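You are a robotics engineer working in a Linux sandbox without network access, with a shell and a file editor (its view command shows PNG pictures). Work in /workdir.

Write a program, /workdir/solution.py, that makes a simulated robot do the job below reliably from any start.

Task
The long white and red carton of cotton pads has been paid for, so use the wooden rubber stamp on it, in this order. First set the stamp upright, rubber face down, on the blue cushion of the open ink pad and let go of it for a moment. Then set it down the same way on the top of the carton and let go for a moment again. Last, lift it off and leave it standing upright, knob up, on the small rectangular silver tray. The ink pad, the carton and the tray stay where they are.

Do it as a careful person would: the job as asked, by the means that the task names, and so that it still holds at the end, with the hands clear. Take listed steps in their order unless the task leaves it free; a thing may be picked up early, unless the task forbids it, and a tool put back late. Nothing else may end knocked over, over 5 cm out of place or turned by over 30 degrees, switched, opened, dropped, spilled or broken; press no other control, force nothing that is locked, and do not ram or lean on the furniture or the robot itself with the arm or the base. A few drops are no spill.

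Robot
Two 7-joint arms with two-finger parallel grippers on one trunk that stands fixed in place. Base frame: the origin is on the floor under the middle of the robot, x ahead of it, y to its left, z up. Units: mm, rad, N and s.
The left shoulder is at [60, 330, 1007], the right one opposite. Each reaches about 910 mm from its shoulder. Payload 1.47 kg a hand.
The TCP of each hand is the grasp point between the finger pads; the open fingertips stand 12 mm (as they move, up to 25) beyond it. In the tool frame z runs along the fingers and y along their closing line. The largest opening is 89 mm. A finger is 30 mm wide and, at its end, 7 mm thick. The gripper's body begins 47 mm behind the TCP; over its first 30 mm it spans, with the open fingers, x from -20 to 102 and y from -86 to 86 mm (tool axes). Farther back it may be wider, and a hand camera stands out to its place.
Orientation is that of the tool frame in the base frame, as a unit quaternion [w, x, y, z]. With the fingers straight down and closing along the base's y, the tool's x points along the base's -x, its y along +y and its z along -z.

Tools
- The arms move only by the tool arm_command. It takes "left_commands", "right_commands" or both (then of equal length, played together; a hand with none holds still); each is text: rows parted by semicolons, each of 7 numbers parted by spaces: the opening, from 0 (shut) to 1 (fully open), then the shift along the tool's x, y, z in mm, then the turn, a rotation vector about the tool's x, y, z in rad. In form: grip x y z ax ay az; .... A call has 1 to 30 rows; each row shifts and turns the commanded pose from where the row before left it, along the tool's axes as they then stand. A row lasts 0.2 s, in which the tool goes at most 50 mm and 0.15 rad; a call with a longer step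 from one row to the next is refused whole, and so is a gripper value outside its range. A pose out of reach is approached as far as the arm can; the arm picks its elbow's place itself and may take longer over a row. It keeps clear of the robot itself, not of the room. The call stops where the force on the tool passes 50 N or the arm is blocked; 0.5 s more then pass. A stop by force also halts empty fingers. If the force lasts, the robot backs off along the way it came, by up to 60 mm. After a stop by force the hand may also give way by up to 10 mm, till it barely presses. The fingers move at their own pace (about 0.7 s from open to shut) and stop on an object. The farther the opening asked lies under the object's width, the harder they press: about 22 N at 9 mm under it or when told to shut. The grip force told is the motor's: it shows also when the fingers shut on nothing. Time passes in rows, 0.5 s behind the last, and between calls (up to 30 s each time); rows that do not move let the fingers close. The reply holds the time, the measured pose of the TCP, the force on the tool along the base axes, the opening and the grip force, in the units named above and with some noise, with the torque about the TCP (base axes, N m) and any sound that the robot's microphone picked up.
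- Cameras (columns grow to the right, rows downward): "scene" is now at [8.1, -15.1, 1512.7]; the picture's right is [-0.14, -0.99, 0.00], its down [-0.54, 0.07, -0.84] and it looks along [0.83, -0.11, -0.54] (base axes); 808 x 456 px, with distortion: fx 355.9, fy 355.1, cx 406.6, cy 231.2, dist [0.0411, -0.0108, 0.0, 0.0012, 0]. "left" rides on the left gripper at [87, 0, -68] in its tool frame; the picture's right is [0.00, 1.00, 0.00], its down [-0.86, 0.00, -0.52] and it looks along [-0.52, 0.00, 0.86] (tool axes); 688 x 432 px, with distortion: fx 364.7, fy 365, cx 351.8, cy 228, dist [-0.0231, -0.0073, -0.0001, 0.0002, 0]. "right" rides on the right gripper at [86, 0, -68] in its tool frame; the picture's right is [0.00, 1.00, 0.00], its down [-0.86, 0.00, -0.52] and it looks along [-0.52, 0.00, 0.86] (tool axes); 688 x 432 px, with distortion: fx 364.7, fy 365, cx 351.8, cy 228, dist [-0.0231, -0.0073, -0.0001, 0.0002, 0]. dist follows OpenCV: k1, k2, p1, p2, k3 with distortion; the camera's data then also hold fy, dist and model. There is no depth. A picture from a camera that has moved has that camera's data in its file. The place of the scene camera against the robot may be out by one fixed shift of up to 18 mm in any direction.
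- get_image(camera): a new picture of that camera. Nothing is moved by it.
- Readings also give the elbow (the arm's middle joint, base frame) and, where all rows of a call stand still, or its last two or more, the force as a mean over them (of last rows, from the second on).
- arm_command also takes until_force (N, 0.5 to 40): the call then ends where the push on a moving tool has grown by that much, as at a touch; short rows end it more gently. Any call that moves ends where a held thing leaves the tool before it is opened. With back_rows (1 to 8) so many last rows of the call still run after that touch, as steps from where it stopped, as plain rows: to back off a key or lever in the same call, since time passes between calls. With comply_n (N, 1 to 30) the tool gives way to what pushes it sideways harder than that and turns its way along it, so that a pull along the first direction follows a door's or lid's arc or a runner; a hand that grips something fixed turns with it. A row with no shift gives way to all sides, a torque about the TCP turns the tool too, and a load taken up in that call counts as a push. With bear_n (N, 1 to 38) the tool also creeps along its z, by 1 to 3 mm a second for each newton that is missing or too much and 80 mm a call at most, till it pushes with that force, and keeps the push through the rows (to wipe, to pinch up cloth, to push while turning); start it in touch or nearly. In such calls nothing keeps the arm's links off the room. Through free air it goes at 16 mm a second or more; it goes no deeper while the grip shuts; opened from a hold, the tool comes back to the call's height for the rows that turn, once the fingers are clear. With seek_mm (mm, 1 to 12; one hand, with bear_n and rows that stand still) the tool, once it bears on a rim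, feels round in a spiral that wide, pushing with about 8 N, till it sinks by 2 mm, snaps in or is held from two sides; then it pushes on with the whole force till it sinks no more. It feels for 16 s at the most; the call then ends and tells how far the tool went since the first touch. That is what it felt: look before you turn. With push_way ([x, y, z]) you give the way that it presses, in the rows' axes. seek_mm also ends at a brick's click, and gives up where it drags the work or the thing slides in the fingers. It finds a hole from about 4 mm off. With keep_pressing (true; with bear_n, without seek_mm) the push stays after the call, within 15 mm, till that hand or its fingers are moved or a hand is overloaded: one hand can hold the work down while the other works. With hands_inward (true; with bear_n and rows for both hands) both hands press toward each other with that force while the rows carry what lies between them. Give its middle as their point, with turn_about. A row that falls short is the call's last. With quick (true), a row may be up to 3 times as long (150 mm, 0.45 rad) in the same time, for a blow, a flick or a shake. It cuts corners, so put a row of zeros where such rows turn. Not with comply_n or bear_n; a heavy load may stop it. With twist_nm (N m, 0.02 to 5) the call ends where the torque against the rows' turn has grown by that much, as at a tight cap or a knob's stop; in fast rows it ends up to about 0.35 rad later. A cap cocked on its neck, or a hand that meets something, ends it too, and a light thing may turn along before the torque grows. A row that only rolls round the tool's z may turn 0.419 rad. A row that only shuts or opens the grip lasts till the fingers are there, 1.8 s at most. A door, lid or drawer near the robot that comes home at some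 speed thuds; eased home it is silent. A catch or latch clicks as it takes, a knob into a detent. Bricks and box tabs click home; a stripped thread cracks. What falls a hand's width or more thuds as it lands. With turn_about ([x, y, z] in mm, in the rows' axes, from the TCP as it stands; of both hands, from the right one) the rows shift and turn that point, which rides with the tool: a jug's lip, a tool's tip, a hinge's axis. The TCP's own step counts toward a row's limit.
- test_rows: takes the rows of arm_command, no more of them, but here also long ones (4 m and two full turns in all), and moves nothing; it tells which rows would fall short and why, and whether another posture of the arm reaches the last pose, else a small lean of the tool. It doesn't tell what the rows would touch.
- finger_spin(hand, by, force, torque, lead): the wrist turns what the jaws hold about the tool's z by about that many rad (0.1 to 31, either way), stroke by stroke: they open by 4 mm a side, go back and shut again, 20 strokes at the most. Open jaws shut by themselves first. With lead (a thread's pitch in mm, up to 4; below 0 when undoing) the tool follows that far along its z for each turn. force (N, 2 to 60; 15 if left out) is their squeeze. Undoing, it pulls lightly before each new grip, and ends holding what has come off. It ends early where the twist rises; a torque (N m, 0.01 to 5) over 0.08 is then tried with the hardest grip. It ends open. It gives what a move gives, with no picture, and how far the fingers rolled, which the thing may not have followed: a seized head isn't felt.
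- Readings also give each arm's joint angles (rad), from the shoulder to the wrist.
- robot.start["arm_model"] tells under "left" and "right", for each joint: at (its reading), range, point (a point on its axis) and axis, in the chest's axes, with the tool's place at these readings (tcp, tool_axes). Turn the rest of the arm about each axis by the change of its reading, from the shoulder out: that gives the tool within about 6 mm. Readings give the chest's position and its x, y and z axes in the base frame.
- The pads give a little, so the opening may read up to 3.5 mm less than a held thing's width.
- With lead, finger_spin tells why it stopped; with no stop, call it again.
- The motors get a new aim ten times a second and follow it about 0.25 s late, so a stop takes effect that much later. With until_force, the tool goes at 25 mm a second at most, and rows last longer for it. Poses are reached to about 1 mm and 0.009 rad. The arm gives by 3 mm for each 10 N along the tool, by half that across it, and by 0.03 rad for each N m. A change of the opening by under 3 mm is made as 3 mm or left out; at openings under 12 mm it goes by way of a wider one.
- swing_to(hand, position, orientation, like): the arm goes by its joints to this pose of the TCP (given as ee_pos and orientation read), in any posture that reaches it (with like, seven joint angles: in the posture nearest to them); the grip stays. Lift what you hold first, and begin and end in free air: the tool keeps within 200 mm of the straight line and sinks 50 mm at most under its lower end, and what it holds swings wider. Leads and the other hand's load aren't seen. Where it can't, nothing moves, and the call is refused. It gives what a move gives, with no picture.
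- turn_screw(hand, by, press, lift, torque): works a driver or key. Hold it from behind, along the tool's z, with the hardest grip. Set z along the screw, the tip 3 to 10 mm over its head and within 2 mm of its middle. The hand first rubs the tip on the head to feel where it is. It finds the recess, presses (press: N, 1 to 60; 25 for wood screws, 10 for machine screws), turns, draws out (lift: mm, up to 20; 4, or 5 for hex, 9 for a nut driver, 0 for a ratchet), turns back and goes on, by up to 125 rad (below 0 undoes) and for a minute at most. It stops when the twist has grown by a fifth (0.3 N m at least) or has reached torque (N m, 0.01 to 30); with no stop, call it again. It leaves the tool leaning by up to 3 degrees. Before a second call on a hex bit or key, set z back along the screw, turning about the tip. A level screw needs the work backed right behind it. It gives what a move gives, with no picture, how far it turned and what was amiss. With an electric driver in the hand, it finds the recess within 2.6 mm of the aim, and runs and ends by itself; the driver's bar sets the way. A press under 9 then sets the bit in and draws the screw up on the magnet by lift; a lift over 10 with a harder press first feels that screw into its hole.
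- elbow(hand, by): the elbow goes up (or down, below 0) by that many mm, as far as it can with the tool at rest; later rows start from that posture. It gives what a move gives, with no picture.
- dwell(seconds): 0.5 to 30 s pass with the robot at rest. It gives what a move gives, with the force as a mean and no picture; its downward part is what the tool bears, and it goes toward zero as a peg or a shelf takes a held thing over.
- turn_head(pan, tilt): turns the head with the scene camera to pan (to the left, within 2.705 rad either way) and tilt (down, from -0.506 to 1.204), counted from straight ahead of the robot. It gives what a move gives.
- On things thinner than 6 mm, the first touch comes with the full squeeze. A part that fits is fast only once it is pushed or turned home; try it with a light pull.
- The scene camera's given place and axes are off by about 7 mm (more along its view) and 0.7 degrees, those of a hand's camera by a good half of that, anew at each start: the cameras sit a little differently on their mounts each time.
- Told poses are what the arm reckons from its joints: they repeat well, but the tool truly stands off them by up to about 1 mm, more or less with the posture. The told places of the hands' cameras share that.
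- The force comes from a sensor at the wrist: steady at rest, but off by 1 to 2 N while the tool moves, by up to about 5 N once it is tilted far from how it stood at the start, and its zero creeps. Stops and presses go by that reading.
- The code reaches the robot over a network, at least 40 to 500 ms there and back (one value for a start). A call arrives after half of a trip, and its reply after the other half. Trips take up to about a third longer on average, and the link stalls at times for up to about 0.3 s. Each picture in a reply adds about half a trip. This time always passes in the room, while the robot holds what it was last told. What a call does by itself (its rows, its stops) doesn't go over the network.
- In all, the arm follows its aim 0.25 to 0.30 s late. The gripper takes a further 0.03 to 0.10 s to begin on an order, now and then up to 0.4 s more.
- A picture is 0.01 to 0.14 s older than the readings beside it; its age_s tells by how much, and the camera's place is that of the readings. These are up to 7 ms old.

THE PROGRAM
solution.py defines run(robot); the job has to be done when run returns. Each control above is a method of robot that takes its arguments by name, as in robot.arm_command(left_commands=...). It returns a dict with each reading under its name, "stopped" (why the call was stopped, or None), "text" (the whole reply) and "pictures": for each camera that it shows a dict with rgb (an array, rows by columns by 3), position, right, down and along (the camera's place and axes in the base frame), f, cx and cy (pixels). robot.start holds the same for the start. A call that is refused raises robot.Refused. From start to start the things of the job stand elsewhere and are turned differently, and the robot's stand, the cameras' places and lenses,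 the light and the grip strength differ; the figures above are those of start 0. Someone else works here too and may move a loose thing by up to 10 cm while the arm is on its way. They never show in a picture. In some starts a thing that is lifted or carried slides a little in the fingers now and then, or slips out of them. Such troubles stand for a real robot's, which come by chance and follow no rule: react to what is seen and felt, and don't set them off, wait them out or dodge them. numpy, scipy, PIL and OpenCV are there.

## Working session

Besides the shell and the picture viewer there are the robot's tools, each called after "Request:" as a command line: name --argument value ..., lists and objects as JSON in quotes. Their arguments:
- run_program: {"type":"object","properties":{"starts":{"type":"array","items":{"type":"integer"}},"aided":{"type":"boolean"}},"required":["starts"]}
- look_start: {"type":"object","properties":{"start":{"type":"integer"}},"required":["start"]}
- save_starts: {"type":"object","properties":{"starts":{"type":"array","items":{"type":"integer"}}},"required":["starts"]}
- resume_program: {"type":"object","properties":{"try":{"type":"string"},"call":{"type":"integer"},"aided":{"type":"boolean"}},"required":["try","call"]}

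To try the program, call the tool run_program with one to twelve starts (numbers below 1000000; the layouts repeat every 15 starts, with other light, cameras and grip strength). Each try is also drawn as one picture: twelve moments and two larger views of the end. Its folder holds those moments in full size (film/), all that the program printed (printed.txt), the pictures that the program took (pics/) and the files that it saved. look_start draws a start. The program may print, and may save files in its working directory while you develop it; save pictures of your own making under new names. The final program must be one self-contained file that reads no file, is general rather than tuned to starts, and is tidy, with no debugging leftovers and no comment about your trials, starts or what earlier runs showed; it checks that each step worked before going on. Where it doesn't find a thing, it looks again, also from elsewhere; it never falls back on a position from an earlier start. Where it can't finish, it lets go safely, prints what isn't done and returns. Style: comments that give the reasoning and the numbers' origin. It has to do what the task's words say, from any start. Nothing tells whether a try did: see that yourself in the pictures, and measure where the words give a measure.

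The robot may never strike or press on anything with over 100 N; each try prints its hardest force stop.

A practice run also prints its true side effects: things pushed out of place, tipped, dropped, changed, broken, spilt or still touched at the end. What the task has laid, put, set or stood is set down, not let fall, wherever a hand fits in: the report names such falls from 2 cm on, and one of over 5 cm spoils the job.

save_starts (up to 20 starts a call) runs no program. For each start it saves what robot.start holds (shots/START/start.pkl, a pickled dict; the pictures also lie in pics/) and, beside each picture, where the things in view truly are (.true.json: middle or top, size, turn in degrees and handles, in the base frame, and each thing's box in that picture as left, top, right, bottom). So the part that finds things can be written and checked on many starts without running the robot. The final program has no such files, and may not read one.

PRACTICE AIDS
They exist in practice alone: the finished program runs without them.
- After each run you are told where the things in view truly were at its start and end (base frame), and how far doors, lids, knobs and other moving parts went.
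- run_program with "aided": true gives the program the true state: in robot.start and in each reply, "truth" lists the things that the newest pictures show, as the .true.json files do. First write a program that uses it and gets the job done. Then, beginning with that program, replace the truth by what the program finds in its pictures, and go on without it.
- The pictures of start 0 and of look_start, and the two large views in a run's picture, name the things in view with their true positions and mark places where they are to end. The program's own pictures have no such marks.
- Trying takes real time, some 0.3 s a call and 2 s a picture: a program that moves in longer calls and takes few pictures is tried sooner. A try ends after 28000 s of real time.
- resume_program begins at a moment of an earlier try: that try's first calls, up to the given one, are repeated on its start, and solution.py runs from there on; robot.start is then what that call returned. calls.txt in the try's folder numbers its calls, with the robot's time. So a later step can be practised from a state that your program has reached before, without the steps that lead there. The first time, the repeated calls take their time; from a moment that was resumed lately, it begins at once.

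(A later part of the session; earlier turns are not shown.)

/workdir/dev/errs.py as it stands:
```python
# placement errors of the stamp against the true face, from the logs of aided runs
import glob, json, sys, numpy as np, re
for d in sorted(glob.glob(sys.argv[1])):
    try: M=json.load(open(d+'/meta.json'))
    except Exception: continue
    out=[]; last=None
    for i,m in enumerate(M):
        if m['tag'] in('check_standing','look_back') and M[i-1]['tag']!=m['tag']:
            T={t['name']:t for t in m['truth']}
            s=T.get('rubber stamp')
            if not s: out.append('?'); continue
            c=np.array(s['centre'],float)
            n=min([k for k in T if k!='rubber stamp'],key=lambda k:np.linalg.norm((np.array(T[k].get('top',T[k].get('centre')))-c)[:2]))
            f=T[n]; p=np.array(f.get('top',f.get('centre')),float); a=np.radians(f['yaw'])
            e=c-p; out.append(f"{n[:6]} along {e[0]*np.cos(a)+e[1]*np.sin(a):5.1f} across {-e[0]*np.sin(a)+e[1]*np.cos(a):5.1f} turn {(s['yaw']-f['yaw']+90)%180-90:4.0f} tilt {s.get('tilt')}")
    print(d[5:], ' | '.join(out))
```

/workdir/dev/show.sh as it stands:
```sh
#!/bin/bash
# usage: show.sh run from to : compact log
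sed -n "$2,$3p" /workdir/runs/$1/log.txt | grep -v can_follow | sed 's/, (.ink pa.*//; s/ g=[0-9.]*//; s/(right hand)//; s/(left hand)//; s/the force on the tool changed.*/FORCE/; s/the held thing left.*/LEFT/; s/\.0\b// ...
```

Request:
run_program --starts '[24,25,26,27,28,30,31,33]' --aided true

```text
start 24: the program ran to its end; ended at 235 s after 112 calls; force stops 0; side effects: none; picture: runs/013_start24/film.png
truly, at the start (base frame, mm): rubber stamp middle [697.0, -170.0, 839.0], turned -108.0 degrees; ink pad top [518.0, -113.0, 814.0], turned -81.0 degrees; cotton pad carton middle [682.0, -460.0, 831.0], turned -108.0 degrees; silver tray top [628.0, 391.0, 804.0], turned 76.0 degrees; ink pad middle [554.0, -107.0, 808.0], turned -81.0 degrees
truly, at the end (base frame, mm): rubber stamp middle [629.0, 389.0, 843.0], turned -118.0 degrees; ink pad top [523.0, -106.0, 814.0], turned -82.0 degrees; cotton pad carton middle [682.0, -460.0, 831.0], turned -108.0 degrees; silver tray top [628.0, 391.0, 804.0], turned 76.0 degrees; silver display tray middle [628.0, 391.0, 804.0], turned 76.0 degrees; spray bottle trigger middle [815.0, 611.0, 1025.0], turned to -0.0 degrees (shut 0.0, open 20.0)
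truly, parts that move: ultrasonic cleaner start key slides from 0 (shut) to 2 (open) mm: -0 at the start, -0 to -0 on the way, -0 at the end; punch case lid turns from 0 (shut) to 105 (open) degrees: -0 at the start, -0 to -0 on the way, -0 at the end; coil winder crank turns from 0 (shut) to 360 (open) degrees: 0 at the start, 0 to 0 on the way, 0 at the end; copper wire reel turns from 0 (shut) to 360 (open) degrees: 0 at the start, 0 to 0 on the way, 0 at the end; spray bottle trigger turns from 0 (shut) to 20 (open) degrees: -0 at the start, -0 to -0 on the way, -0 at the end
The stamp has slipped out of the right hand.
The stamp stands on the ink pad.
The stamp stands on the carton.
The stamp stands on the tray.

start 25: the program ran to its end; ended at 441 s after 233 calls; force stops 0; side effects: none; picture: runs/013_start25/film.png
truly, at the start (base frame, mm): rubber stamp middle [564.0, -261.0, 839.0], turned 57.0 degrees; ink pad top [616.0, -103.0, 814.0], turned -105.0 degrees; cotton pad carton middle [763.0, -605.0, 831.0], turned -93.0 degrees; silver tray top [645.0, 325.0, 804.0], turned 67.0 degrees; ink pad middle [651.0, -112.0, 808.0], turned -105.0 degrees
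truly, at the end (base frame, mm): rubber stamp middle [646.0, 323.0, 843.0], turned -83.0 degrees; ink pad top [620.0, -107.0, 814.0], turned -104.0 degrees; cotton pad carton middle [763.0, -605.0, 831.0], turned -93.0 degrees; silver tray top [645.0, 325.0, 804.0], turned 67.0 degrees; silver display tray middle [645.0, 325.0, 804.0], turned 67.0 degrees
truly, parts that move: spray bottle trigger turns from 0 (shut) to 20 (open) degrees: -0 at the start, -0 to -0 on the way, -0 at the end; coil winder crank turns from 0 (shut) to 360 (open) degrees: 0 at the start, 0 to 0 on the way, 0 at the end; copper wire reel turns from 0 (shut) to 360 (open) degrees: 0 at the start, 0 to 0 on the way, 0 at the end; punch guide turns from 0 (shut) to 100 (open) degrees: -0 at the start, -0 to -0 on the way, -0 at the end; punch case lid turns from 0 (shut) to 105 (open) degrees: -0 at the start, -0 to -0 on the way, -0 at the end
The stamp stands on the ink pad.
The stamp stands on the carton.
The stamp has slipped out of the right hand.
The stamp has slipped out of the left hand.
The left arm refused a move: it found no way there; nothing moved
The left arm refused a move: it found no way there; nothing moved
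The left arm refused a move: it found no way there; nothing moved
The stamp has slipped out of the left hand.
The stamp stands on the tray.

start 26: the program ran to its end; ended at 205 s after 104 calls; force stops 0; side effects: none; picture: runs/013_start26/film.png
truly, at the start (base frame, mm): rubber stamp middle [614.0, -212.0, 839.0], turned -74.0 degrees; ink pad top [696.0, -61.0, 814.0], turned 92.0 degrees; cotton pad carton middle [768.0, -315.0, 831.0], turned -74.0 degrees; silver tray top [650.0, 189.0, 804.0], turned 164.0 degrees; silver display tray middle [650.0, 189.0, 804.0], turned 164.0 degrees; ink pad middle [660.0, -62.0, 808.0], turned 92.0 degrees
truly, at the end (base frame, mm): rubber stamp middle [650.0, 186.0, 843.0], turned -15.0 degrees; ink pad top [696.0, -61.0, 814.0], turned 92.0 degrees; cotton pad carton middle [690.0, -341.0, 831.0], turned -74.0 degrees; silver tray top [650.0, 189.0, 804.0], turned 164.0 degrees
truly, parts that move: punch case lid turns from 0 (shut) to 105 (open) degrees: -0 at the start, -0 to -0 on the way, -0 at the end
The stamp has slipped out of the right hand.
The stamp stands on the ink pad.
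The stamp stands on the carton.
The stamp stands on the tray.

start 27: the program ran to its end; ended at 206 s after 100 calls; force stops 0; side effects: none; picture: runs/013_start27/film.png
truly, at the start (base frame, mm): rubber stamp middle [696.0, -108.0, 839.0], turned -13.0 degrees; ink pad top [552.0, -73.0, 814.0], turned -173.0 degrees; cotton pad carton middle [664.0, -509.0, 831.0], turned -98.0 degrees; silver tray top [633.0, 306.0, 804.0], turned 102.0 degrees; ink pad middle [557.0, -109.0, 808.0], turned -173.0 degrees; silver display tray middle [633.0, 306.0, 804.0], turned 102.0 degrees
truly, at the end (base frame, mm): rubber stamp middle [640.0, 309.0, 843.0], turned -64.0 degrees; ink pad top [554.0, -68.0, 814.0], turned -174.0 degrees; cotton pad carton middle [664.0, -509.0, 831.0], turned -98.0 degrees; silver tray top [633.0, 306.0, 804.0], turned 102.0 degrees; silver display tray middle [633.0, 306.0, 804.0], turned 102.0 degrees
truly, parts that move: coil winder crank turns from 0 (shut) to 360 (open) degrees: 0 at the start, 0 to 0 on the way, 0 at the end; punch case lid turns from 0 (shut) to 105 (open) degrees: -0 at the start, -0 to -0 on the way, -0 at the end; copper wire reel turns from 0 (shut) to 360 (open) degrees: 0 at the start, 0 to 0 on the way, 0 at the end; punch guide turns from 0 (shut) to 100 (open) degrees: -0 at the start, -0 to -0 on the way, -0 at the end
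The stamp has slipped out of the right hand.
The stamp stands on the ink pad.
The stamp stands on the carton.
The stamp stands on the tray.

start 28: the program ran to its end; ended at 222 s after 97 calls; force stops 0; side effects: none; picture: runs/013_start28/film.png
truly, at the start (base frame, mm): rubber stamp middle [710.0, -269.0, 839.0], turned -26.0 degrees; ink pad top [616.0, -10.0, 814.0], turned 155.0 degrees; cotton pad carton middle [629.0, -343.0, 831.0], turned 1.0 degrees; silver tray top [603.0, 181.0, 804.0], turned -107.0 degrees; silver display tray middle [603.0, 181.0, 804.0], turned -107.0 degrees; ink pad middle [601.0, -43.0, 808.0], turned 155.0 degrees
truly, at the end (base frame, mm): rubber stamp middle [604.0, 179.0, 843.0], turned 73.0 degrees; ink pad top [616.0, -11.0, 814.0], turned 155.0 degrees; cotton pad carton middle [629.0, -343.0, 831.0], turned 1.0 degrees; silver tray top [603.0, 181.0, 804.0], turned -107.0 degrees; silver display tray middle [603.0, 181.0, 804.0], turned -107.0 degrees
truly, parts that move: copper wire reel turns from 0 (shut) to 360 (open) degrees: 0 at the start, 0 to 0 on the way, 0 at the end; punch case lid turns from 0 (shut) to 105 (open) degrees: -0 at the start, -0 to -0 on the way, -0 at the end
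The stamp has slipped out of the right hand.
The stamp stands on the ink pad.
The stamp stands on the carton.
The stamp stands on the tray.

start 30: the program ran to its end; ended at 199 s after 98 calls; force stops 0; side effects: none; picture: runs/013_start30/film.png
truly, at the start (base frame, mm): rubber stamp middle [758.0, -297.0, 839.0], turned 78.0 degrees; ink pad top [694.0, -6.0, 814.0], turned -16.0 degrees; cotton pad carton middle [645.0, -417.0, 831.0], turned -68.0 degrees; silver tray top [772.0, 187.0, 804.0], turned 13.0 degrees
truly, at the end (base frame, mm): rubber stamp middle [757.0, 182.0, 843.0], turned -1.0 degrees; ink pad top [693.0, -5.0, 814.0], turned -16.0 degrees; cotton pad carton middle [645.0, -417.0, 831.0], turned -68.0 degrees; silver tray top [772.0, 187.0, 804.0], turned 13.0 degrees
truly, parts that move: coil winder crank turns from 0 (shut) to 360 (open) degrees: 0 at the start, 0 to 0 on the way, 0 at the end; copper wire reel turns from 0 (shut) to 360 (open) degrees: 0 at the start, 0 to 0 on the way, 0 at the end; punch case lid turns from 0 (shut) to 105 (open) degrees: -0 at the start, -0 to -0 on the way, -0 at the end
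The stamp has slipped out of the right hand.
The stamp stands on the ink pad.
The stamp stands on the carton.
The stamp stands on the tray.

start 31: the program ran to its end; ended at 249 s after 124 calls; force stops 0; side effects: none; picture: runs/013_start31/film.png
truly, at the start (base frame, mm): rubber stamp middle [663.0, -254.0, 839.0], turned 21.0 degrees; ink pad top [628.0, -23.0, 814.0], turned -166.0 degrees; cotton pad carton middle [773.0, -473.0, 831.0], turned -85.0 degrees; silver tray top [719.0, 146.0, 804.0], turned -90.0 degrees
truly, at the end (base frame, mm): rubber stamp middle [718.0, 148.0, 843.0], turned -78.0 degrees; ink pad top [628.0, -22.0, 814.0], turned -166.0 degrees; cotton pad carton middle [773.0, -473.0, 831.0], turned -85.0 degrees; silver tray top [719.0, 146.0, 804.0], turned -90.0 degrees
truly, parts that move: spray bottle trigger turns from 0 (shut) to 20 (open) degrees: -0 at the start, -0 to -0 on the way, -0 at the end; punch case lid turns from 0 (shut) to 105 (open) degrees: -0 at the start, -0 to -0 on the way, -0 at the end; coil winder crank turns from 0 (shut) to 360 (open) degrees: 0 at the start, 0 to 0 on the way, 0 at the end; copper wire reel turns from 0 (shut) to 360 (open) degrees: 0 at the start, 0 to 0 on the way, 0 at the end; punch guide turns from 0 (shut) to 100 (open) degrees: -0 at the start, -0 to -0 on the way, -0 at the end
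The stamp has slipped out of the right hand.
The stamp stands on the ink pad.
The stamp stands on the carton.
The stamp stands on the tray.

start 33: the program ran to its end; ended at 369 s after 166 calls; force stops 0; side effects: none; picture: runs/013_start33/film.png
truly, at the start (base frame, mm): rubber stamp middle [556.0, -438.0, 839.0], turned 171.0 degrees; ink pad top [557.0, -204.0, 814.0], turned -105.0 degrees; cotton pad carton middle [647.0, -456.0, 831.0], turned -80.0 degrees; silver tray top [679.0, 232.0, 804.0], turned 87.0 degrees; ink pad middle [592.0, -213.0, 808.0], turned -105.0 degrees; silver display tray middle [679.0, 232.0, 804.0], turned 87.0 degrees
truly, at the end (base frame, mm): rubber stamp middle [683.0, 236.0, 843.0], turned -79.0 degrees; ink pad top [558.0, -203.0, 814.0], turned -105.0 degrees; cotton pad carton middle [647.0, -456.0, 831.0], turned -80.0 degrees; silver tray top [679.0, 232.0, 804.0], turned 87.0 degrees; ink pad middle [592.0, -212.0, 808.0], turned -105.0 degrees
truly, parts that move: ultrasonic cleaner start key slides from 0 (shut) to 2 (open) mm: -0 at the start, -0 to -0 on the way, -0 at the end; coil winder crank turns from 0 (shut) to 360 (open) degrees: 0 at the start, 0 to 0 on the way, 0 at the end; copper wire reel turns from 0 (shut) to 360 (open) degrees: 0 at the start, 0 to 0 on the way, 0 at the end; punch case lid turns from 0 (shut) to 105 (open) degrees: -0 at the start, -0 to -0 on the way, -0 at the end
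The stamp has slipped out of the right hand.
The stamp has slipped out of the right hand.
The stamp has slipped out of the left hand.
The stamp stands on the ink pad.
The stamp stands on the carton.
The stamp stands on the tray.
```

```bash
cd /workdir; grep "   pic" runs/013_start26/log.txt | sed "s/('silver.*//" | awk '{k=$0; sub(/.*cotton/,"",k); if(k!=p)print; p=k}' | cut -c1-190; n=$(grep -n "stands on the ink" runs/013_start26/log.txt | head -1 | cut -d: -f1); dev/show.sh 013_start26 $n $((n+42)) | grep -v "dwell\|accept" | cut -c1-130; echo;  n=$(grep -n "refused" runs/013_start25/log.txt | head -1 | cut -d: -f1); dev/show.sh 013_start25 $((n-16)) $((n+24)) q | grep -v "dwell\|accept\|find_st" | sed 's/F=[^ ]* //' | cut -c1-140; python3 dev/errs.py 'runs/013*'
```

```text
   pic 3 stands_on [('rubber', [614.0, -212.0, 839.0], -74.0, 0), ('ink pa', [696.0, -61.0, 814.0], 92.0, None), ('cotton', [768.0, -315.0, 831.0], -74.0, 0), 
   pic 11 look_down_on [('rubber', [733.0, -169.0, 816.0], -92.0, 89), ('ink pa', [696.0, -61.0, 814.0], 92.0, None), ('cotton', [770.0, -316.0, 831.0], -75.0, 0), 
   pic 16 take [('rubber', [733.0, -169.0, 816.0], -92.0, 89), ('ink pa', [696.0, -61.0, 814.0], 92.0, None), ('cotton', [689.0, -341.0, 831.0], -74.0, 0), 
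   pic 23 look_back [('rubber', [691.0, -343.0, 901.0], -74.0, 0), ('ink pa', [696.0, -61.0, 814.0], 92.0, None), ('cotton', [690.0, -341.0, 831.0], -74.0, 0), 
The stamp stands on the ink pad.
  TAKE right cost 0.9 tilt 22/22 roll -13/11 goal ([769.3,-316,924],'yaw',106.5,'lean',0)
   124.1 r swing1  p=[647.7,-69.8,1020.3] h10 t22 F=[0.5,-0.3,0.3] w=62.8 
   pic 19 take [('rubber',[700,-61,853],-76,0)
     find_stamp (1,([701.2,-61.6,873.6],'yaw',104,'lean',0),0.45) 0.9s
   126.8 r arm_c4  p=[676.1,-66.7,932.2] h10 t22 F=[0.7,-0.1,-0.1] w=62.8 
   pic 20 take [('rubber',[700,-61,853],-76,0)
   128.7 r arm_c3  p=[678.8,-64.1,920.8] h10 t22 F=[-0.2,-0.1,-0.4] w=47.5 
   131.8 r arm_c12 ['until_force'] p=[701.2,-62,870.2] h10 t22 F=[0.4,0.1,-0.1] w=47.5 
   133.1 r arm_c1  p=[701,-61.7,870.1] h10 t22 F=[0.5,0.5,0.2] w=30.5 
   134.7 r arm_c4  p=[701,-62,911.8] h10 t22 F=[0.1,-0.1,-0.6] w=30.5 
   137.9 r arm_c11  p=[769.4,-316.1,952.7] h12 t22 F=[-0.1,-0.1,-0.3] w=30.5 
   pic 21 deliver [('rubber',[769,-316,935],-74,0)
     refit carton False 0.2 [-69.2,-79.1,0] [700.1,-395.1,862]
   139.4 r arm_c2  p=[768.7,-315.9,972.1] h12 t22 F=[0.2,0.3,-0.8] w=30.5 
   141.2 r arm_c4  p=[719.7,-341.6,1013.1] h12 t22 F=[0.4,-0.2,-0.2] w=30.5 
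   pic 22 look_aside [('rubber',[719,-342,996],-74,0)
     refit carton False 0 [0.2,-1.9,0] [769.5,-318,862]
     find_place ('carton',1,([690.3,-342.6,862],'yaw',-73.7,'lean',0),0.76) 0.1s
   142.6 r arm_c1  p=[719.8,-341.4,1012.8] h12 t22 F=[0.3,-0.2,-0.5] w=30.5 
   143.9 r arm_c2  p=[691.1,-342.7,992.9] h13 t22 F=[0.5,-0.1,-0.3] w=30.5 
   146.4 r arm_c9 ['until_force'] p=[690.6,-342.9,951.9] h13 t22 F=[0.4,-0.1,-0.5] w=30.5 
   152 r arm_c28 ['until_force'] p=[691.2,-343.1,918.3] h12 t22 F=[0.7,0,1] w=30.5 ["stopped in row 24 : FORCE
   154.3 r arm_c8 ['bear_n'] p=[691.6,-343.1,918] h12 t22 F=[-0.3,0,4.2] w=30.5 
   156.1 r arm_c1  p=[691.7,-343.1,918.3] h12 t22 F=[0.7,-0.3,0.4] w=62 
   159.7 r arm_c4  p=[665.1,-348.1,979.3] h12 t22 F=[0.2,-0.2,0.3] w=62 
   pic 23 look_back [('rubber',[691,-343,901],-74,0)
   161.8 r arm_c5  p=[636.4,-354.5,1059.1] h12 t22 F=[0.5,-0.2,0.1] w=62 
   pic 24 look_back [('rubber',[691,-343,901],-74,0)
     refit carton True 0.98 [-0.1,1.3,0] [690.2,-341.3,862]
     find_stamp (2,([690.6,-343.9,922.9],'yaw',106.2,'lean',0),0.51) 2.0s
The stamp stands on the carton.
  TAKE right cost 1.4 tilt 38/38 roll -9/7 goal ([647.1,191.3,866],'yaw',164.4,'lean',0)
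   166 r swing1  p=[600.1,-328.2,1047.3] h-10 t38 F=[0.5,0.3,0] w=62 
   pic 25 take [('rubber',[691,-343,901],-74,0)
     find_stamp (1,([693,-344.2,919.5],'yaw',105.3,'lean',0),0.48) 0.9s

   207.5 l arm_c5  p=[530.6,-25,890.8] h180 t28 w=62.5 q=[0.44,0.3,0.28,2.03,-0.76,0.57,-1.85] 
   pic 33 take [('rubber',[586,-27,822],-1,108)
   209.6 l arm_c3  p=[536.2,-25.5,878.7] h180 t28 w=48.5 q=[0.45,0.33,0.26,2.01,-0.79,0.55,-1.83] 
   212.6 l arm_c11 ['until_force'] p=[561.3,-27.9,831.3] h180 t28 w=48.5 q=[0.47,0.48,0.21,1.93,-0.89,0.49,-1.76] 
   213.7 l arm_c1  p=[561.2,-27.4,830.9] h179 t28 w=31.2 q=[0.47,0.48,0.21,1.94,-0.89,0.48,-1.77] 
   215.8 l arm_c7  p=[561.7,-27.7,909.1] h179 t28 w=31.2 q=[0.4,0.34,0.3,1.92,-0.72,0.62,-1.95] 
   217.7 l arm_c5  p=[561.1,-27.4,1049] h179 t28 w=31.2 q=[0.36,0.2,0.39,1.72,-0.49,0.91,-2.19] 
   217.7 l swing1  p=[561.1,-27.4,1049] h179 t28 w=31.2 q=[0.36,0.2,0.39,1.72,-0.49,0.91,-2.19] 
The left arm refused a move: it found no way there; nothing moved
   218.7 l arm_c1  p=[561.1,-27.4,1049.5] h179 t28 w=31.2 q=[0.36,0.2,0.39,1.72,-0.49,0.91,-2.19] 
   219.9 l arm_c1  p=[561.1,-27.7,1028.7] h179 t28 w=31.2 q=[0.36,0.21,0.38,1.76,-0.52,0.86,-2.16] 
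   226.5 l arm_c30 ['until_force'] p=[563.4,-28.5,880] h179 t28 w=31.2 q=[0.41,0.4,0.28,1.92,-0.8,0.56,-1.87] 
   227.8 l arm_c3 ['until_force'] p=[563.5,-28.5,865.3] h179 t28 w=31.2 q=[0.42,0.42,0.27,1.93,-0.83,0.54,-1.84] 
   233.2 l arm_c28 ['until_force'] p=[562.8,-28.8,830.7] h179 t28 w=31.2 q=[0.45,0.49,0.22,1.93,-0.92,0.49,-1.75] ["stopped in row 24 : FORC
   235.4 l arm_c8 ['bear_n'] p=[563.1,-29.2,830.6] h179 t29 w=31.2 q=[0.46,0.49,0.22,1.93,-0.92,0.48,-1.74] 
   237.2 l arm_c1  p=[563.1,-29.2,830.6] h179 t28 w=62.8 q=[0.45,0.49,0.22,1.93,-0.92,0.49,-1.75] 
   241.5 l arm_c7  p=[520,-27.4,1017.6] h179 t28 w=62.8 q=[0.38,0.11,0.39,1.92,-0.51,0.81,-2.1] 
   244.6 l swing1  p=[450,420.1,1150.6] h0 t15 w=62.8 q=[-0.23,-0.44,-0.03,2.02,0.05,1.31,-0.26] 
   247.4 r swing1  p=[571.4,-98.2,1039.5] h-0 t31 w=62.5 q=[0.33,-0.04,0.16,2.06,-0.38,0.68,0.74] 
   pic 34 look_down_on [('rubber',[588,-29,822],1,109)
   249.1 r swing1  p=[570.6,42.2,1039.2] h0 t31 w=62 q=[0.63,0.23,0.11,1.7,-0.5,0.86,1] 
   pic 35 look_down_on [('rubber',[588,-29,822],1,109)
   254.3 r swing1  p=[449.8,-420.6,1149.9] h-0 t15 w=62.5 q=[-0.22,-0.44,-0.03,2.02,0.05,1.31,-0.26] 
   256.1 l swing1  p=[576.4,252.2,1039.2] h-0 t31 w=62.8 q=[0.12,-0.2,0.04,2.26,-0.15,0.56,0.27] 
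   pic 36 look_down_on [('rubber',[588,-29,822],1,109)
   257.8 l swing1  p=[576,391.9,1039.5] h0 t31 w=62.8 q=[-0.08,-0.21,-0.05,2.27,0.11,0.55,-0.21] 
   pic 37 look_down_on [('rubber',[588,-29,822],1,109)
     refit tray True 1.1 [-0.2,-0,0] [646,321.6,803.6]
  TAKE left cost 19 tilt 34/74 roll -133/37 goal ([646,321.6,865.6],'yaw',38,'lean',0)
   260.8 l swing1  p=[480.5,-47,1020.2] h-169 t29 w=62.8 q=[0.68,0.11,0.21,1.87,-0.57,0.99,-1.78] 
013_start24 ink pa along  13.5 across -47.3 turn  -18 tilt 0 | cotton along   2.9 across   0.9 turn   -4 tilt 0 | silver along  -1.7 across  -1.5 turn  -14 tilt 0
013_start25 ink pa along  -0.9 across -35.4 turn    1 tilt 0 | cotton along   5.0 across  -0.7 turn   -1 tilt 0 | silver along  -1.5 across  -1.7 turn   30 tilt 0
013_start26 ink pa along  -0.4 across -40.0 turn   12 tilt 0 | cotton along   2.2 across   0.4 turn    0 tilt 0 | silver along  -0.8 across   2.9 turn    1 tilt 0
013_start27 ink pa along  11.6 across -33.4 turn    7 tilt 0 | cotton along  -3.5 across   3.5 turn    1 tilt 0 | silver along   1.5 across  -7.5 turn   14 tilt 0
013_start28 ink pa along  -0.6 across -36.7 turn  -12 tilt 0 | cotton along   1.0 across  -1.0 turn    1 tilt 0 | silver along   1.6 across   1.5 turn    0 tilt 0
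013_start30 ink pa along   0.6 across -31.0 turn  -11 tilt 0 | cotton along  -0.9 across   0.4 turn    1 tilt 0 | silver along -15.7 across  -1.5 turn  -14 tilt 0
013_start31 ink pa along  -2.2 across -37.6 turn   12 tilt 0 | cotton along  -0.9 across   1.1 turn    1 tilt 0 | silver along  -2.0 across  -1.0 turn   12 tilt 0
013_start33 ink pa along -11.6 across -34.2 turn  -10 tilt 0 | cotton along  -9.0 across   0.6 turn    0 tilt 0 | silver along   4.2 across  -3.8 turn   14 tilt 0
```

```bash
cd /workdir; wc -l src/*; cat src/a_head.py src/b_vision.py
```

```text
  114 src/a_head.py
  413 src/b_vision.py
  194 src/c_arm.py
  205 src/d_plan.py
  417 src/e_job.py
 1343 total
"""Ink a rubber stamp, stamp the carton with it and stand it on the tray.

The hand cameras find the things by fitting their outlines and colours. The
stamp goes from place to place held by its knob, and from one hand to the other
where neither reaches both places. Every step is checked by feel and by sight,
and done again from a new look if it did not work.

Lengths are in mm, angles in rad. Sizes of things were measured in pictures.
"""
from collections import namedtuple
from itertools import cycle

import cv2
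import numpy as np
from scipy.spatial.transform import Rotation

UP = np.array([0.0, 0.0, 1.0])
HANDS = ('left', 'right')
RANDOM = np.random.default_rng(0)

# The stamp's own frame has its origin in the middle of the knob, z pointing
# away from the rubber and x along the block.
KNOB = 15.9                              # radius of the knob
FOOT = 62.0                              # from the knob's middle to the rubber face
BLOCK = np.array([30.6, 14.7, 7.0])      # half sizes of the wooden block
BLOCK_AT = np.array([0.0, 0.0, -52.0])   # its middle
NECK = [(-41, 8.5), (-35, 8.0), (-29, 7.6), (-23, 8.1), (-18, 10.0), (-14, 11.5), (-10, 13.1)]  # z, radius

# Half length and half width of the face that the stamp is set on, and the
# height of that face over the table.
FACE = {'pad': (48.0, 29.0, 14.0), 'carton': (122.5, 24.0, 62.0), 'tray': (59.0, 39.0, 4.0)}
# The same for the whole thing. The pad's open lid may lie on either side.
BODY = {'pad': (55.0, 108.0, 16.0), 'carton': (122.5, 24.0, 62.0), 'tray': (65.0, 45.0, 9.0)}


# ---------------------------------------------------------------- geometry

class Pose(namedtuple('Pose', 'p R')):
    """A place p with the three axes as the columns of R, or an array of such."""

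    def __matmul__(self, inner):
        return Pose(self.p + (self.R @ inner.p[..., None])[..., 0], self.R @ inner.R)

    def at(self, index):
        return Pose(self.p[index], self.R[index])

    def inverse(self):
        return Pose(-self.R.T @ self.p, self.R.T)

    def moved(self, shift):
        return Pose(self.p + shift, self.R)

    def points(self, local):
        return self.p + np.asarray(local, float) @ self.R.T

    def local(self, points):
        return (np.asarray(points, float) - self.p) @ self.R


def turn(vector):
    return Rotation.from_rotvec(vector).as_matrix()


def unit(v):
    return v / np.maximum(np.linalg.norm(v, axis=-1, keepdims=True), 1e-9)


def grid(*axes):
    return np.stack(np.meshgrid(*axes, indexing='ij'), -1).reshape(-1, len(axes))


def corners(half):
    return grid((-1, 1), (-1, 1), (-1, 1)) * np.asarray(half, float)


def wrap(angle):
    return (angle + np.pi) % (2 * np.pi) - np.pi


def angle_between(a, b):
    return float(Rotation.from_matrix(a.R.T @ b.R).magnitude())


def tool_axes(heading, tilt):
    """Fingers down, then tilted towards `heading`, the camera on the upper side."""
    heading, tilt = np.asarray(heading)[..., None], np.asarray(tilt)[..., None]
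    return turn(heading * UP) @ turn(tilt * [0.0, -1.0, 0.0]) @ np.diag([1.0, -1.0, -1.0])


def heading_of(tool):
    return np.arctan2(tool.R[..., 0, 1], -tool.R[..., 1, 1])


def tilt_of(tool):
    return np.arccos(np.clip(-tool.R[..., 2, 2], -1, 1))


def backed(tool, distance):
    return tool.moved(-distance * tool.R[..., 2])


def not_below(tool, height):
    return tool.moved(max(height - tool.p[2], 0) * UP)


def upright(stamp):
    """Within 8 degrees, which is twice what a fit may be off."""
    return stamp.R[2, 2] > np.cos(0.14)


def outside(pose, half, points):
    """How far points lie outside a level rectangle (below 0: inside)."""
    over = np.abs(pose.local(points)[..., :2]) - half[:2]
    return np.linalg.norm(np.maximum(over, 0), axis=-1) + np.minimum(over.max(-1), 0)


# ------------------------------------------------------------------ vision

def fingertip(opening):
    """How far the fingertips stand beyond the TCP: they swing out as they shut."""
    return float(np.interp(opening, [0, 32, 62, 89], [25, 24.5, 20.4, 12]))


class Picture:
    """An undistorted picture as fields that can be read at points in space.

    Colours are logarithms of ratios, which shade and exposure hardly change:
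    `warm` (green over blue) is about 0.35 on the table, 0.45 on the stamp and
    under 0.2 on white and silver; `red` is red over green.
    """

    def __init__(self, shot, shift=(0, 0, 0)):
        self.eye = np.asarray(shot['position'], float) + shift
        self.axes = np.array([shot['right'], shot['down'], shot['along']], float)
        self.lens = np.array([[shot['f'], 0, shot['cx']], [0, shot['fy'], shot['cy']], [0, 0, 1]])
        rgb = cv2.undistort(np.asarray(shot['rgb'], np.uint8), self.lens, np.asarray(shot['dist'], float))
        r, g, b = cv2.split(np.log(cv2.GaussianBlur(rgb.astype(np.float32), (0, 0), 1.0) + 8))
        self.colour = cv2.merge([g, r - g, g - b, np.ones_like(g)])
        # An edge is kept as its doubled angle, so that its sign does not
        # matter, with a strength that levels off above the picture's grain.
        layers = cv2.merge([g, 2 * cv2.GaussianBlur(g - b, (0, 0), 0.8)])
        du, dv = cv2.Sobel(layers, -1, 1, 0), cv2.Sobel(layers, -1, 0, 1)
        uu, vv, uv = (du * du).sum(2), (dv * dv).sum(2), (du * dv).sum(2)
        grain = 3 * np.sqrt(np.median(uu + vv))
        size, nearby = np.sqrt(uu + vv) + 1e-6, np.ones((5, 5), np.uint8)
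        edges = cv2.merge([uu - vv, 2 * uv]) / (size * (cv2.dilate(size, nearby) + grain))[..., None]
        size = cv2.dilate(np.hypot(du[..., 1], dv[..., 1]), nearby)
        warmer = cv2.merge([du[..., 1], dv[..., 1]]) / (size + grain)[..., None]
        sharp = np.dstack([edges, warmer]).astype(np.float32)
        # The blurred share lets a fit feel an edge from a few pixels off.
        self.edges = sharp + 1.3 * cv2.GaussianBlur(sharp, (0, 0), 3.0)

    def hide(self, points):
        """Disregard what lies behind the hull of these points."""
        mask = np.zeros(self.colour.shape[:2], np.uint8)
        cv2.fillConvexPoly(mask, cv2.convexHull(self.pixels(points).round().astype(np.int32)), 1)
        self.colour[mask > 0] = 0
        self.edges[mask > 0] = 0

    def pixels(self, points):
        ray = (np.asarray(points, float) - self.eye) @ (self.lens @ self.axes).T
        return ray[..., :2] / np.maximum(ray[..., 2:], 1.0)

    def on_level(self, pixels, height):
        """Where the rays through these pixels come down to that height."""
        ray = np.c_[pixels, np.ones(len(pixels))] @ np.linalg.inv(self.lens @ self.axes).T
        return self.eye + ray * ((height - self.eye[2]) / np.minimum(ray[:, 2:], -1e-3))

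    def spots(self, height, pitch, near, reach):
        """Points on that level, `pitch` pixels apart, that are in view and within
        an arm's length; with `near`, only those within `reach` of it."""
        rows, columns = self.colour.shape[:2]
        points = self.on_level(grid(np.arange(2, columns, pitch), np.arange(2, rows, pitch)), height)
        keep = np.hypot(points[:, 0] - 60, np.abs(points[:, 1]) - 330) < 950
        if near is not None:
            keep &= np.linalg.norm((points - near)[:, :2], axis=1) < reach
        return points[keep]

    @staticmethod
    def read(field, pixels):
        pixels = np.clip(pixels, -9, 9000).astype(np.float32)
        # OpenCV takes maps of fewer than 2**15 rows.
        return np.concatenate([cv2.remap(field, pixels[i:i + 30000], None, cv2.INTER_LINEAR)
                               for i in range(0, len(pixels), 30000)])

    def colour_at(self, points):
        """Brightness, red, warm and whether the point is in view at all."""
        light, red, warm, seen = np.moveaxis(self.read(self.colour, self.pixels(points)), -1, 0)
        return light, red, warm, seen > 0.99

    def share_seen(self, points):
        return self.colour_at(np.reshape(points, (-1, *points.shape[-2:])))[3].mean(1).reshape(points.shape[:-2])

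    def edge_at(self, points, along):
        """How well edges lie along these lines, how much warmer their right
        side is than their left, and whether they are in view."""
        pixels = self.pixels(points)
        u, v = np.moveaxis(unit(self.pixels(points + along) - pixels), -1, 0)
        field = self.read(self.edges, pixels)
        return (field[..., 0] * (v * v - u * u) - field[..., 1] * 2 * u * v,
                field[..., 3] * u - field[..., 2] * v, field[..., 0] != 0)


def placed(p, R, local):
    """Points of a thing for many poses at once: poses by points by 3."""
    return p[:, None] + np.asarray(local, float) @ np.swapaxes(R, 1, 2)


def mean_where(values, weights):
    return (values * weights).sum(-1) / np.maximum(weights.sum(-1), 1e-6)


def climb(rate, start, spread, rounds=16, count=140):
    """The best rated pose near `start` and its rating, by an evolution strategy.

    `spread` tells how far to search in the three shifts and the three turns.
    """
    def poses(steps):
        return start.p + steps[:, :3], turn(steps[:, 3:]) @ start.R

    middle, cover = np.zeros(6), np.eye(6)
    spread = np.asarray(spread, float)
    for _ in range(rounds):
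        trials = middle + RANDOM.normal(size=(count, 6)) @ np.linalg.cholesky(cover).T
        trials[0] = middle
        best = trials[np.argsort(-rate(*poses(trials * spread)))[:count // 10]]
        cover = 0.4 * cover + 0.6 * (best - middle).T @ (best - middle) / len(best) + 1e-6 * np.eye(6)
        middle = best.mean(0)
    p, R = poses(middle[None] * spread)
    return Pose(p[0], R[0]), float(rate(p, R)[0])


def peaks(places, ratings, apart, count):
    """Indices of the best rated places that lie well apart."""
    order, found = np.argsort(-ratings), []
    while len(order) and len(found) < count:
        found.append(order[0])
        order = order[np.linalg.norm(places[order] - places[order[0]], axis=1) > apart]
    return found


def line(a, b, count):
    """Points along a straight edge, each with the edge's direction."""
    a, b = np.array(a, float), np.array(b, float)
    share = (np.arange(count)[:, None] + 0.5) / count
    return np.hstack([a + share * (b - a), np.tile(unit(b - a), (count, 1))])


def outline(length, width, z, corner=0.0, pitch=7.0):
    """The four edges of a level rectangle of these half sizes."""
    x, y = length - corner, width - corner
    return np.vstack([line((-x, s * width, z), (x, s * width, z), int(2 * x / pitch)) for s in (-1, 1)]
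                     + [line((s * length, -y, z), (s * length, y, z), int(2 * y / pitch)) for s in (-1, 1)])


def rate_lines(picture, p, R, lines):
    fit, _, seen = picture.edge_at(placed(p, R, lines[:, :3]), placed(0 * p, R, lines[:, 3:]))
    return fit, seen


def knob_rim(picture, p, count=32):
    """The knob's outline as this camera sees it, running clockwise."""
    sight = p - picture.eye
    far = np.linalg.norm(sight, axis=1)[:, None, None]
    a = unit(np.cross(picture.axes[1], sight))[:, None]
    b = np.cross(unit(sight)[:, None], a)
    angle = np.linspace(0, 2 * np.pi, count, endpoint=False)[:, None]
    radius = KNOB * far / np.sqrt(np.maximum(far ** 2 - KNOB ** 2, 1))
    return p[:, None] + radius * (a * np.cos(angle) + b * np.sin(angle)), b * np.cos(angle) - a * np.sin(angle)


def rate_knob(picture, p, axis, count=32):
    """How well a round, wood-coloured knob fits there, and how much of it shows."""
    rim, along = knob_rim(picture, p, count)
    fit, warmer, seen = picture.edge_at(rim, along)
    # Where the knob runs into the neck it has no edge; the far side stands in.
    necked = ((rim - p[:, None]) * axis[:, None]).sum(-1) < -0.4 * KNOB
    fit = fit + np.maximum(warmer, -0.1)
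    fit = np.where(necked, np.roll(fit, count // 2, 1), fit)
    # Each direction has a limited say: two strong straight edges make no knob.
    eighths = np.tanh(fit.reshape(len(p), 8, -1).mean(2))
    ways = (eighths[:, :4] + eighths[:, 4:]) / 2
    _, red, warm, inside = picture.colour_at((0.8 * rim + 0.2 * p[:, None])[:, ::count // 8])
    wooden = mean_where(ramp(warm, 0.05, 0.2) * ramp(-warm, -1.0, -0.8) * ramp(-red, -0.75, -0.55), inside)
    return np.maximum(ways.mean(1) + ways.min(1), 0) / 2 * wooden, seen.mean(1)


# Edges of one wide-open finger in the tool frame, traced in pictures: the end,
# the outer side, and the end and far side of the inner face.
FINGER = np.vstack([line((13.7, 52.7, 11.5), (13.7, 47.9, 11.5), 6),
                    line((13.7, 53.6, -2.4), (13.7, 53.6, 10.0), 10),
                    line((9.9, 45.7, 11.0), (-12.8, 45.7, 11.0), 12),
                    line((-15.9, 45.7, 6.9), (-14.9, 45.7, -14.8), 12)])


def mount_shift(views):
    """How far a camera truly sits from its told place, in the tool frame.

    It is found from where the open fingers show, so that what is seen later is
    placed against the fingers to about a millimetre.
    """
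    lines = np.vstack([FINGER, FINGER * [1, -1, 1, -1, 1, -1]])

    def rate(p, R):
        total = 0
        for picture, tool in views:
            fit, warmer, _ = picture.edge_at(placed(tool.points(p), tool.R @ R, lines[:, :3]),
                                             placed(0 * p, tool.R @ R, lines[:, 3:]))
            total = total + (fit + warmer).mean(1)
        return total

    trials = grid(*[np.arange(-12, 12.1, 1.5)] * 3)
    best = trials[rate(trials, np.tile(np.eye(3), (len(trials), 1, 1))).argmax()]
    return -climb(rate, Pose(best, np.eye(3)), [1, 1, 1, 0, 0, 0.005])[0].p


def table_height(pairs):
    """The level on which two pictures from different places agree best."""
    def agreement(height):
        total = 0
        for a, b in pairs:
            points = a.on_level(grid(np.arange(20, 670, 4.0), np.arange(20, 280, 4.0)), height)[:, None]
            first, second = (each.read(each.edges, each.pixels(points))[..., :2] for each in (a, b))
            total += (first * second).sum()
        return total

    eye = pairs[0][0].eye[2]
    coarse = max(np.arange(eye - 650, eye - 250, 3.0), key=agreement)
    return float(max(coarse + np.arange(-3, 3.1, 0.5), key=agreement))


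def patch(xs, ys, z=0.0):
    return np.array([(x, y, z) for x in xs for y in ys], float)


def ramp(value, low, high):
    return np.clip((value - low) / (high - low), 0, 1)


def rate_colours(picture, name, p, R, trust):
    """How well the colours fit the pad, carton or tray there: about 1 at best.

    What is out of view has a small say, and counts as a match of `trust`.
    """
    def share(points, measure):
        *colours, seen = picture.colour_at(placed(p, R, points))
        return mean_where(np.where(seen, measure(*colours), trust), np.where(seen, 1.0, 0.3))

    def blue(light, red, warm):
        return ramp(-red - warm, 0.3, 0.55)

    def crimson(light, red, warm):
        return ramp(red - warm, 0.15, 0.4)

    def white(light, red, warm):
        return ramp(-warm, -0.22, -0.1) * ramp(light, 4.6, 5.0) * (1 - blue(light, red, warm))

    def grey(light, red, warm):
        return ramp(-np.abs(warm - 0.1), -0.22, -0.1) * (1 - crimson(light, red, warm))

    def wood(light, red, warm):
        return ramp(warm, 0.16, 0.3)

    if name == 'pad':       # a blue cushion in a dark rim
        inside = share(patch(np.linspace(-44, 44, 5), (-25, 0, 25)), blue)
        return inside * (1 - share(outline(57, 38, 2, pitch=22)[:, :3], blue))
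    if name == 'carton':    # a red end, and white beyond it
        end = share(np.vstack([patch((-117, -97, -76, -55), (-19, 19)), patch((-118, -54), (0,))]), crimson)
        rest = share(patch(np.linspace(-43, 116, 7), (-19, 19)), white)
        return end * rest
    inside = share(patch(np.linspace(-52, 52, 5), (-32, 0, 32)), grey)
    return inside * share(outline(75, 55, -4, pitch=24)[:, :3], wood)


# The sharpest edges of each thing, in the frame of its face.
EDGES = {'pad': np.vstack([outline(50.3, 31.5, 0, 2, 4), outline(55, 36, 2, 3, 6)]),
         'carton': np.vstack([outline(122.5, 24, 0, 1, 6), line((-49, -22, 0), (-49, 22, 0), 8)]),
         'tray': outline(65, 45, 5, 12, 4)}


def fit_place(pictures, name, guess, spread, trust):
    """Fit colours and edges together, over the pictures that show the thing."""
    def rate(p, R):
        total, shown = 0, 0
        for picture in pictures:
            fit, seen = rate_lines(picture, p, R, EDGES[name])
            weight = seen.mean(1)
            total = total + weight * rate_colours(picture, name, p, R, trust) * (1 + mean_where(fit, seen)) / 2
            shown = shown + weight
        return total / np.maximum(shown, 0.4)

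    return climb(rate, guess, spread, 12, 100)


def find_place(pictures, name, table, near=None, reach=150.0):
    """Pose and rating of the pad's cushion, the carton's top or the tray's floor.

    With `near`, only the surroundings of that point are searched.
    """
    trust = 0.3     # low, so that what is out of view is not sought out
    height = table + FACE[name][2]
    turns = turn(np.arange(0, 2 * np.pi if name == 'carton' else np.pi, np.pi / 18)[:, None] * UP)
    guesses = []
    for picture in pictures:
        spots = picture.spots(height, 6.0, near, reach)
        spots = spots[np.unique((spots / 8).round(), axis=0, return_index=True)[1]]
        if len(spots):      # bare wood need not be tried
            spots = spots[picture.colour_at(spots[:, None])[2][:, 0] < 0.3]
        if not len(spots):
            continue
        p, R = np.repeat(spots, len(turns), 0), np.tile(turns, (len(spots), 1, 1))
        rating = rate_colours(picture, name, p, R, trust)
        guesses += [Pose(p[i], R[i]) for i in peaks(p, rating, 25, 3) if rating[i] > 0.3]
    # One picture alone cannot tell the height.
    spread = [5, 5, 3 if len(pictures) > 1 else 0, 0, 0, 0.08]
    return max((fit_place(pictures, name, guess, spread, trust) for guess in guesses),
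               key=lambda fit: fit[1], default=(None, 0.0))


def block_edges(pitch=4.5):
    """Points along the block's edges: place, direction, and both faces' normals."""
    normals = np.vstack([np.eye(3), -np.eye(3)])
    rows = []
    for i, a in enumerate(normals):
        for b in normals[:i]:
            along = np.cross(a, b)
            if along.any():
                middle, half = BLOCK_AT + (a + b) * BLOCK, along * (BLOCK - 1.5)
                points = line(middle - half, middle + half, int(2 * np.abs(half).max() / pitch))
                rows += [[*point, *a, *b] for point in points]
    return np.array(rows)


BLOCK_EDGES = block_edges()


def rate_stamp(pictures, p, R):
    """How well the outlines of knob, neck and block fit: about 1 at best."""
    total, shown = 0, 0
    for picture in pictures:
        knob, seen = rate_knob(picture, p, R[:, :, 2])
        eye = ((picture.eye - p)[:, None] @ R)        # in the stamp's frame
        sight = BLOCK_EDGES[:, :3] - eye
        first, second = [-(unit(sight) * BLOCK_EDGES[:, k:k + 3]).sum(-1) for k in (6, 9)]
        # Two edges of a face seen edge-on are one in the picture and count once.
        outer, crease = first * second < 0, ramp(np.minimum(first, second), 0.1, 0.4)
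        side = unit(np.cross(UP, eye))
        z, radius = np.array(NECK).T[:, :, None]
        slope = np.gradient(radius, z[:, 0], axis=0)
        points = np.concatenate([eye + sight] + [z * UP + s * radius * side for s in (1, -1)], 1)
        along = np.concatenate([0 * sight + BLOCK_EDGES[:, 3:6]] + [-s * UP - slope * side for s in (1, -1)], 1)
        neck = np.ones((len(p), 2 * len(NECK)))
        facing = np.hstack([outer + crease, neck])
        inward = np.hstack([outer * np.sign(second), neck])
        ray = unit(points - eye)
        clear = (np.linalg.norm(np.cross(ray, points), axis=-1) > KNOB + 1) | ((ray * points).sum(-1) < 0)
        length = np.linalg.norm(np.cross(ray, along), axis=-1)
        back = np.swapaxes(R, 1, 2)
        fit, warmer, _ = picture.edge_at(p[:, None] + points @ back, along @ back)
        weight = facing * clear * length
        fit = np.tanh(1.3 * fit + 0.5 * np.maximum(inward * warmer, -0.1))
        # Between a sum and a mean, so that neither much nor little outline is favoured.
        lines = (fit * weight).sum(1) / (0.5 * weight.sum(1) + 35)
        total = total + seen * (knob + 0.1) * np.maximum(lines + 0.1, 0)
        shown = shown + seen
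    return total / (shown + 0.15)


HEADINGS = turn(np.arange(0, 2 * np.pi, np.pi / 36)[:, None] * UP)
# The ways the stamp rests on a level top, each as its knob's height and its
# turns. It lies on the block's long side, or on the short side with the knob down.
STANDING = FOOT, HEADINGS[:36]
LYING = KNOB, np.concatenate([HEADINGS @ turn([np.pi / 2, 0, 0]), HEADINGS @ turn([0, np.pi / 2 + 0.31, 0])])



def resting_way(stamp):
    """The stamp's own direction that would point up, were it to settle on a level top."""
    on_end = LYING[1][-1, 2]
    ways = np.array([UP, (0, 1, 0), (0, -1, 0), on_end, on_end * (-1, 1, 1)])
    return ways[(ways @ stamp.R[2]).argmax()]


def fit_stamp(pictures, guess):
    """The best fit near a guess. Close to a way in which the stamp rests on a
    level top, it is taken to rest so, which is more exact than the fit."""
    def rate(p, R):
        return rate_stamp(pictures, p, R)

    spread = np.array([2, 2, 3, 0.05, 0.05, 0.05])
    pose, rating = climb(rate, climb(rate, guess, spread, 12)[0], spread / 2, 10)
    up = pose.R @ resting_way(pose)
    if up[2] < np.cos(0.14):
        return pose, rating
    level = Pose(pose.p, Rotation.align_vectors(UP, up)[0].as_matrix() @ pose.R)
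    return climb(rate, level, [1, 1, 1.5, 0, 0, 0.03], 8, 100)


def find_stamp(pictures, levels, near=None, reach=130.0, ways=(STANDING, LYING)):
    """Pose and rating of the stamp, resting on one of these levels."""
    guesses = []
    for picture in pictures:
        for level in levels:
            for height, turns in ways:
                spots = picture.spots(level + height, 3.0, near, reach)
                if not len(spots):
                    continue
                for i in peaks(spots, rate_knob(picture, spots, 0 * spots, 16)[0], 8, 5):
                    rating = rate_stamp([picture], np.tile(spots[i], (len(turns), 1)), turns)
                    guesses.append((rating.max(), Pose(spots[i], turns[rating.argmax()])))
    guesses.sort(key=lambda guess: -guess[0])
    fits = [climb(lambda p, R: rate_stamp(pictures, p, R), guess, [2.5, 2.5, 2, 0, 0, 0.08], 8, 100)
            for _, guess in guesses[:8]]
    fits.sort(key=lambda fit: -fit[1])
    return max((fit_stamp(pictures, pose) for pose, _ in fits[:2]), key=lambda fit: fit[1], default=(None, 0.0))


def table_front(pictures, table, nearest):
    """The x of the table's front edge: the clearest long line at the table's
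    height between the robot and the nearest thing that stands on it."""
    xs = np.arange(nearest - 300, nearest, 1.0)
    points = patch(xs, np.arange(-500, 500, 10.0), table).reshape(len(xs), -1, 3)
    step = 0
    for picture in pictures:
        (near, *_, near_seen), (far, *_, far_seen) = (picture.colour_at(points + [s, 0, 0]) for s in (-3, 3))
        step = step + (np.clip(far - near, -0.3, 0.3) * near_seen * far_seen).sum(1)
    return float(xs[np.abs(step).argmax()])
```

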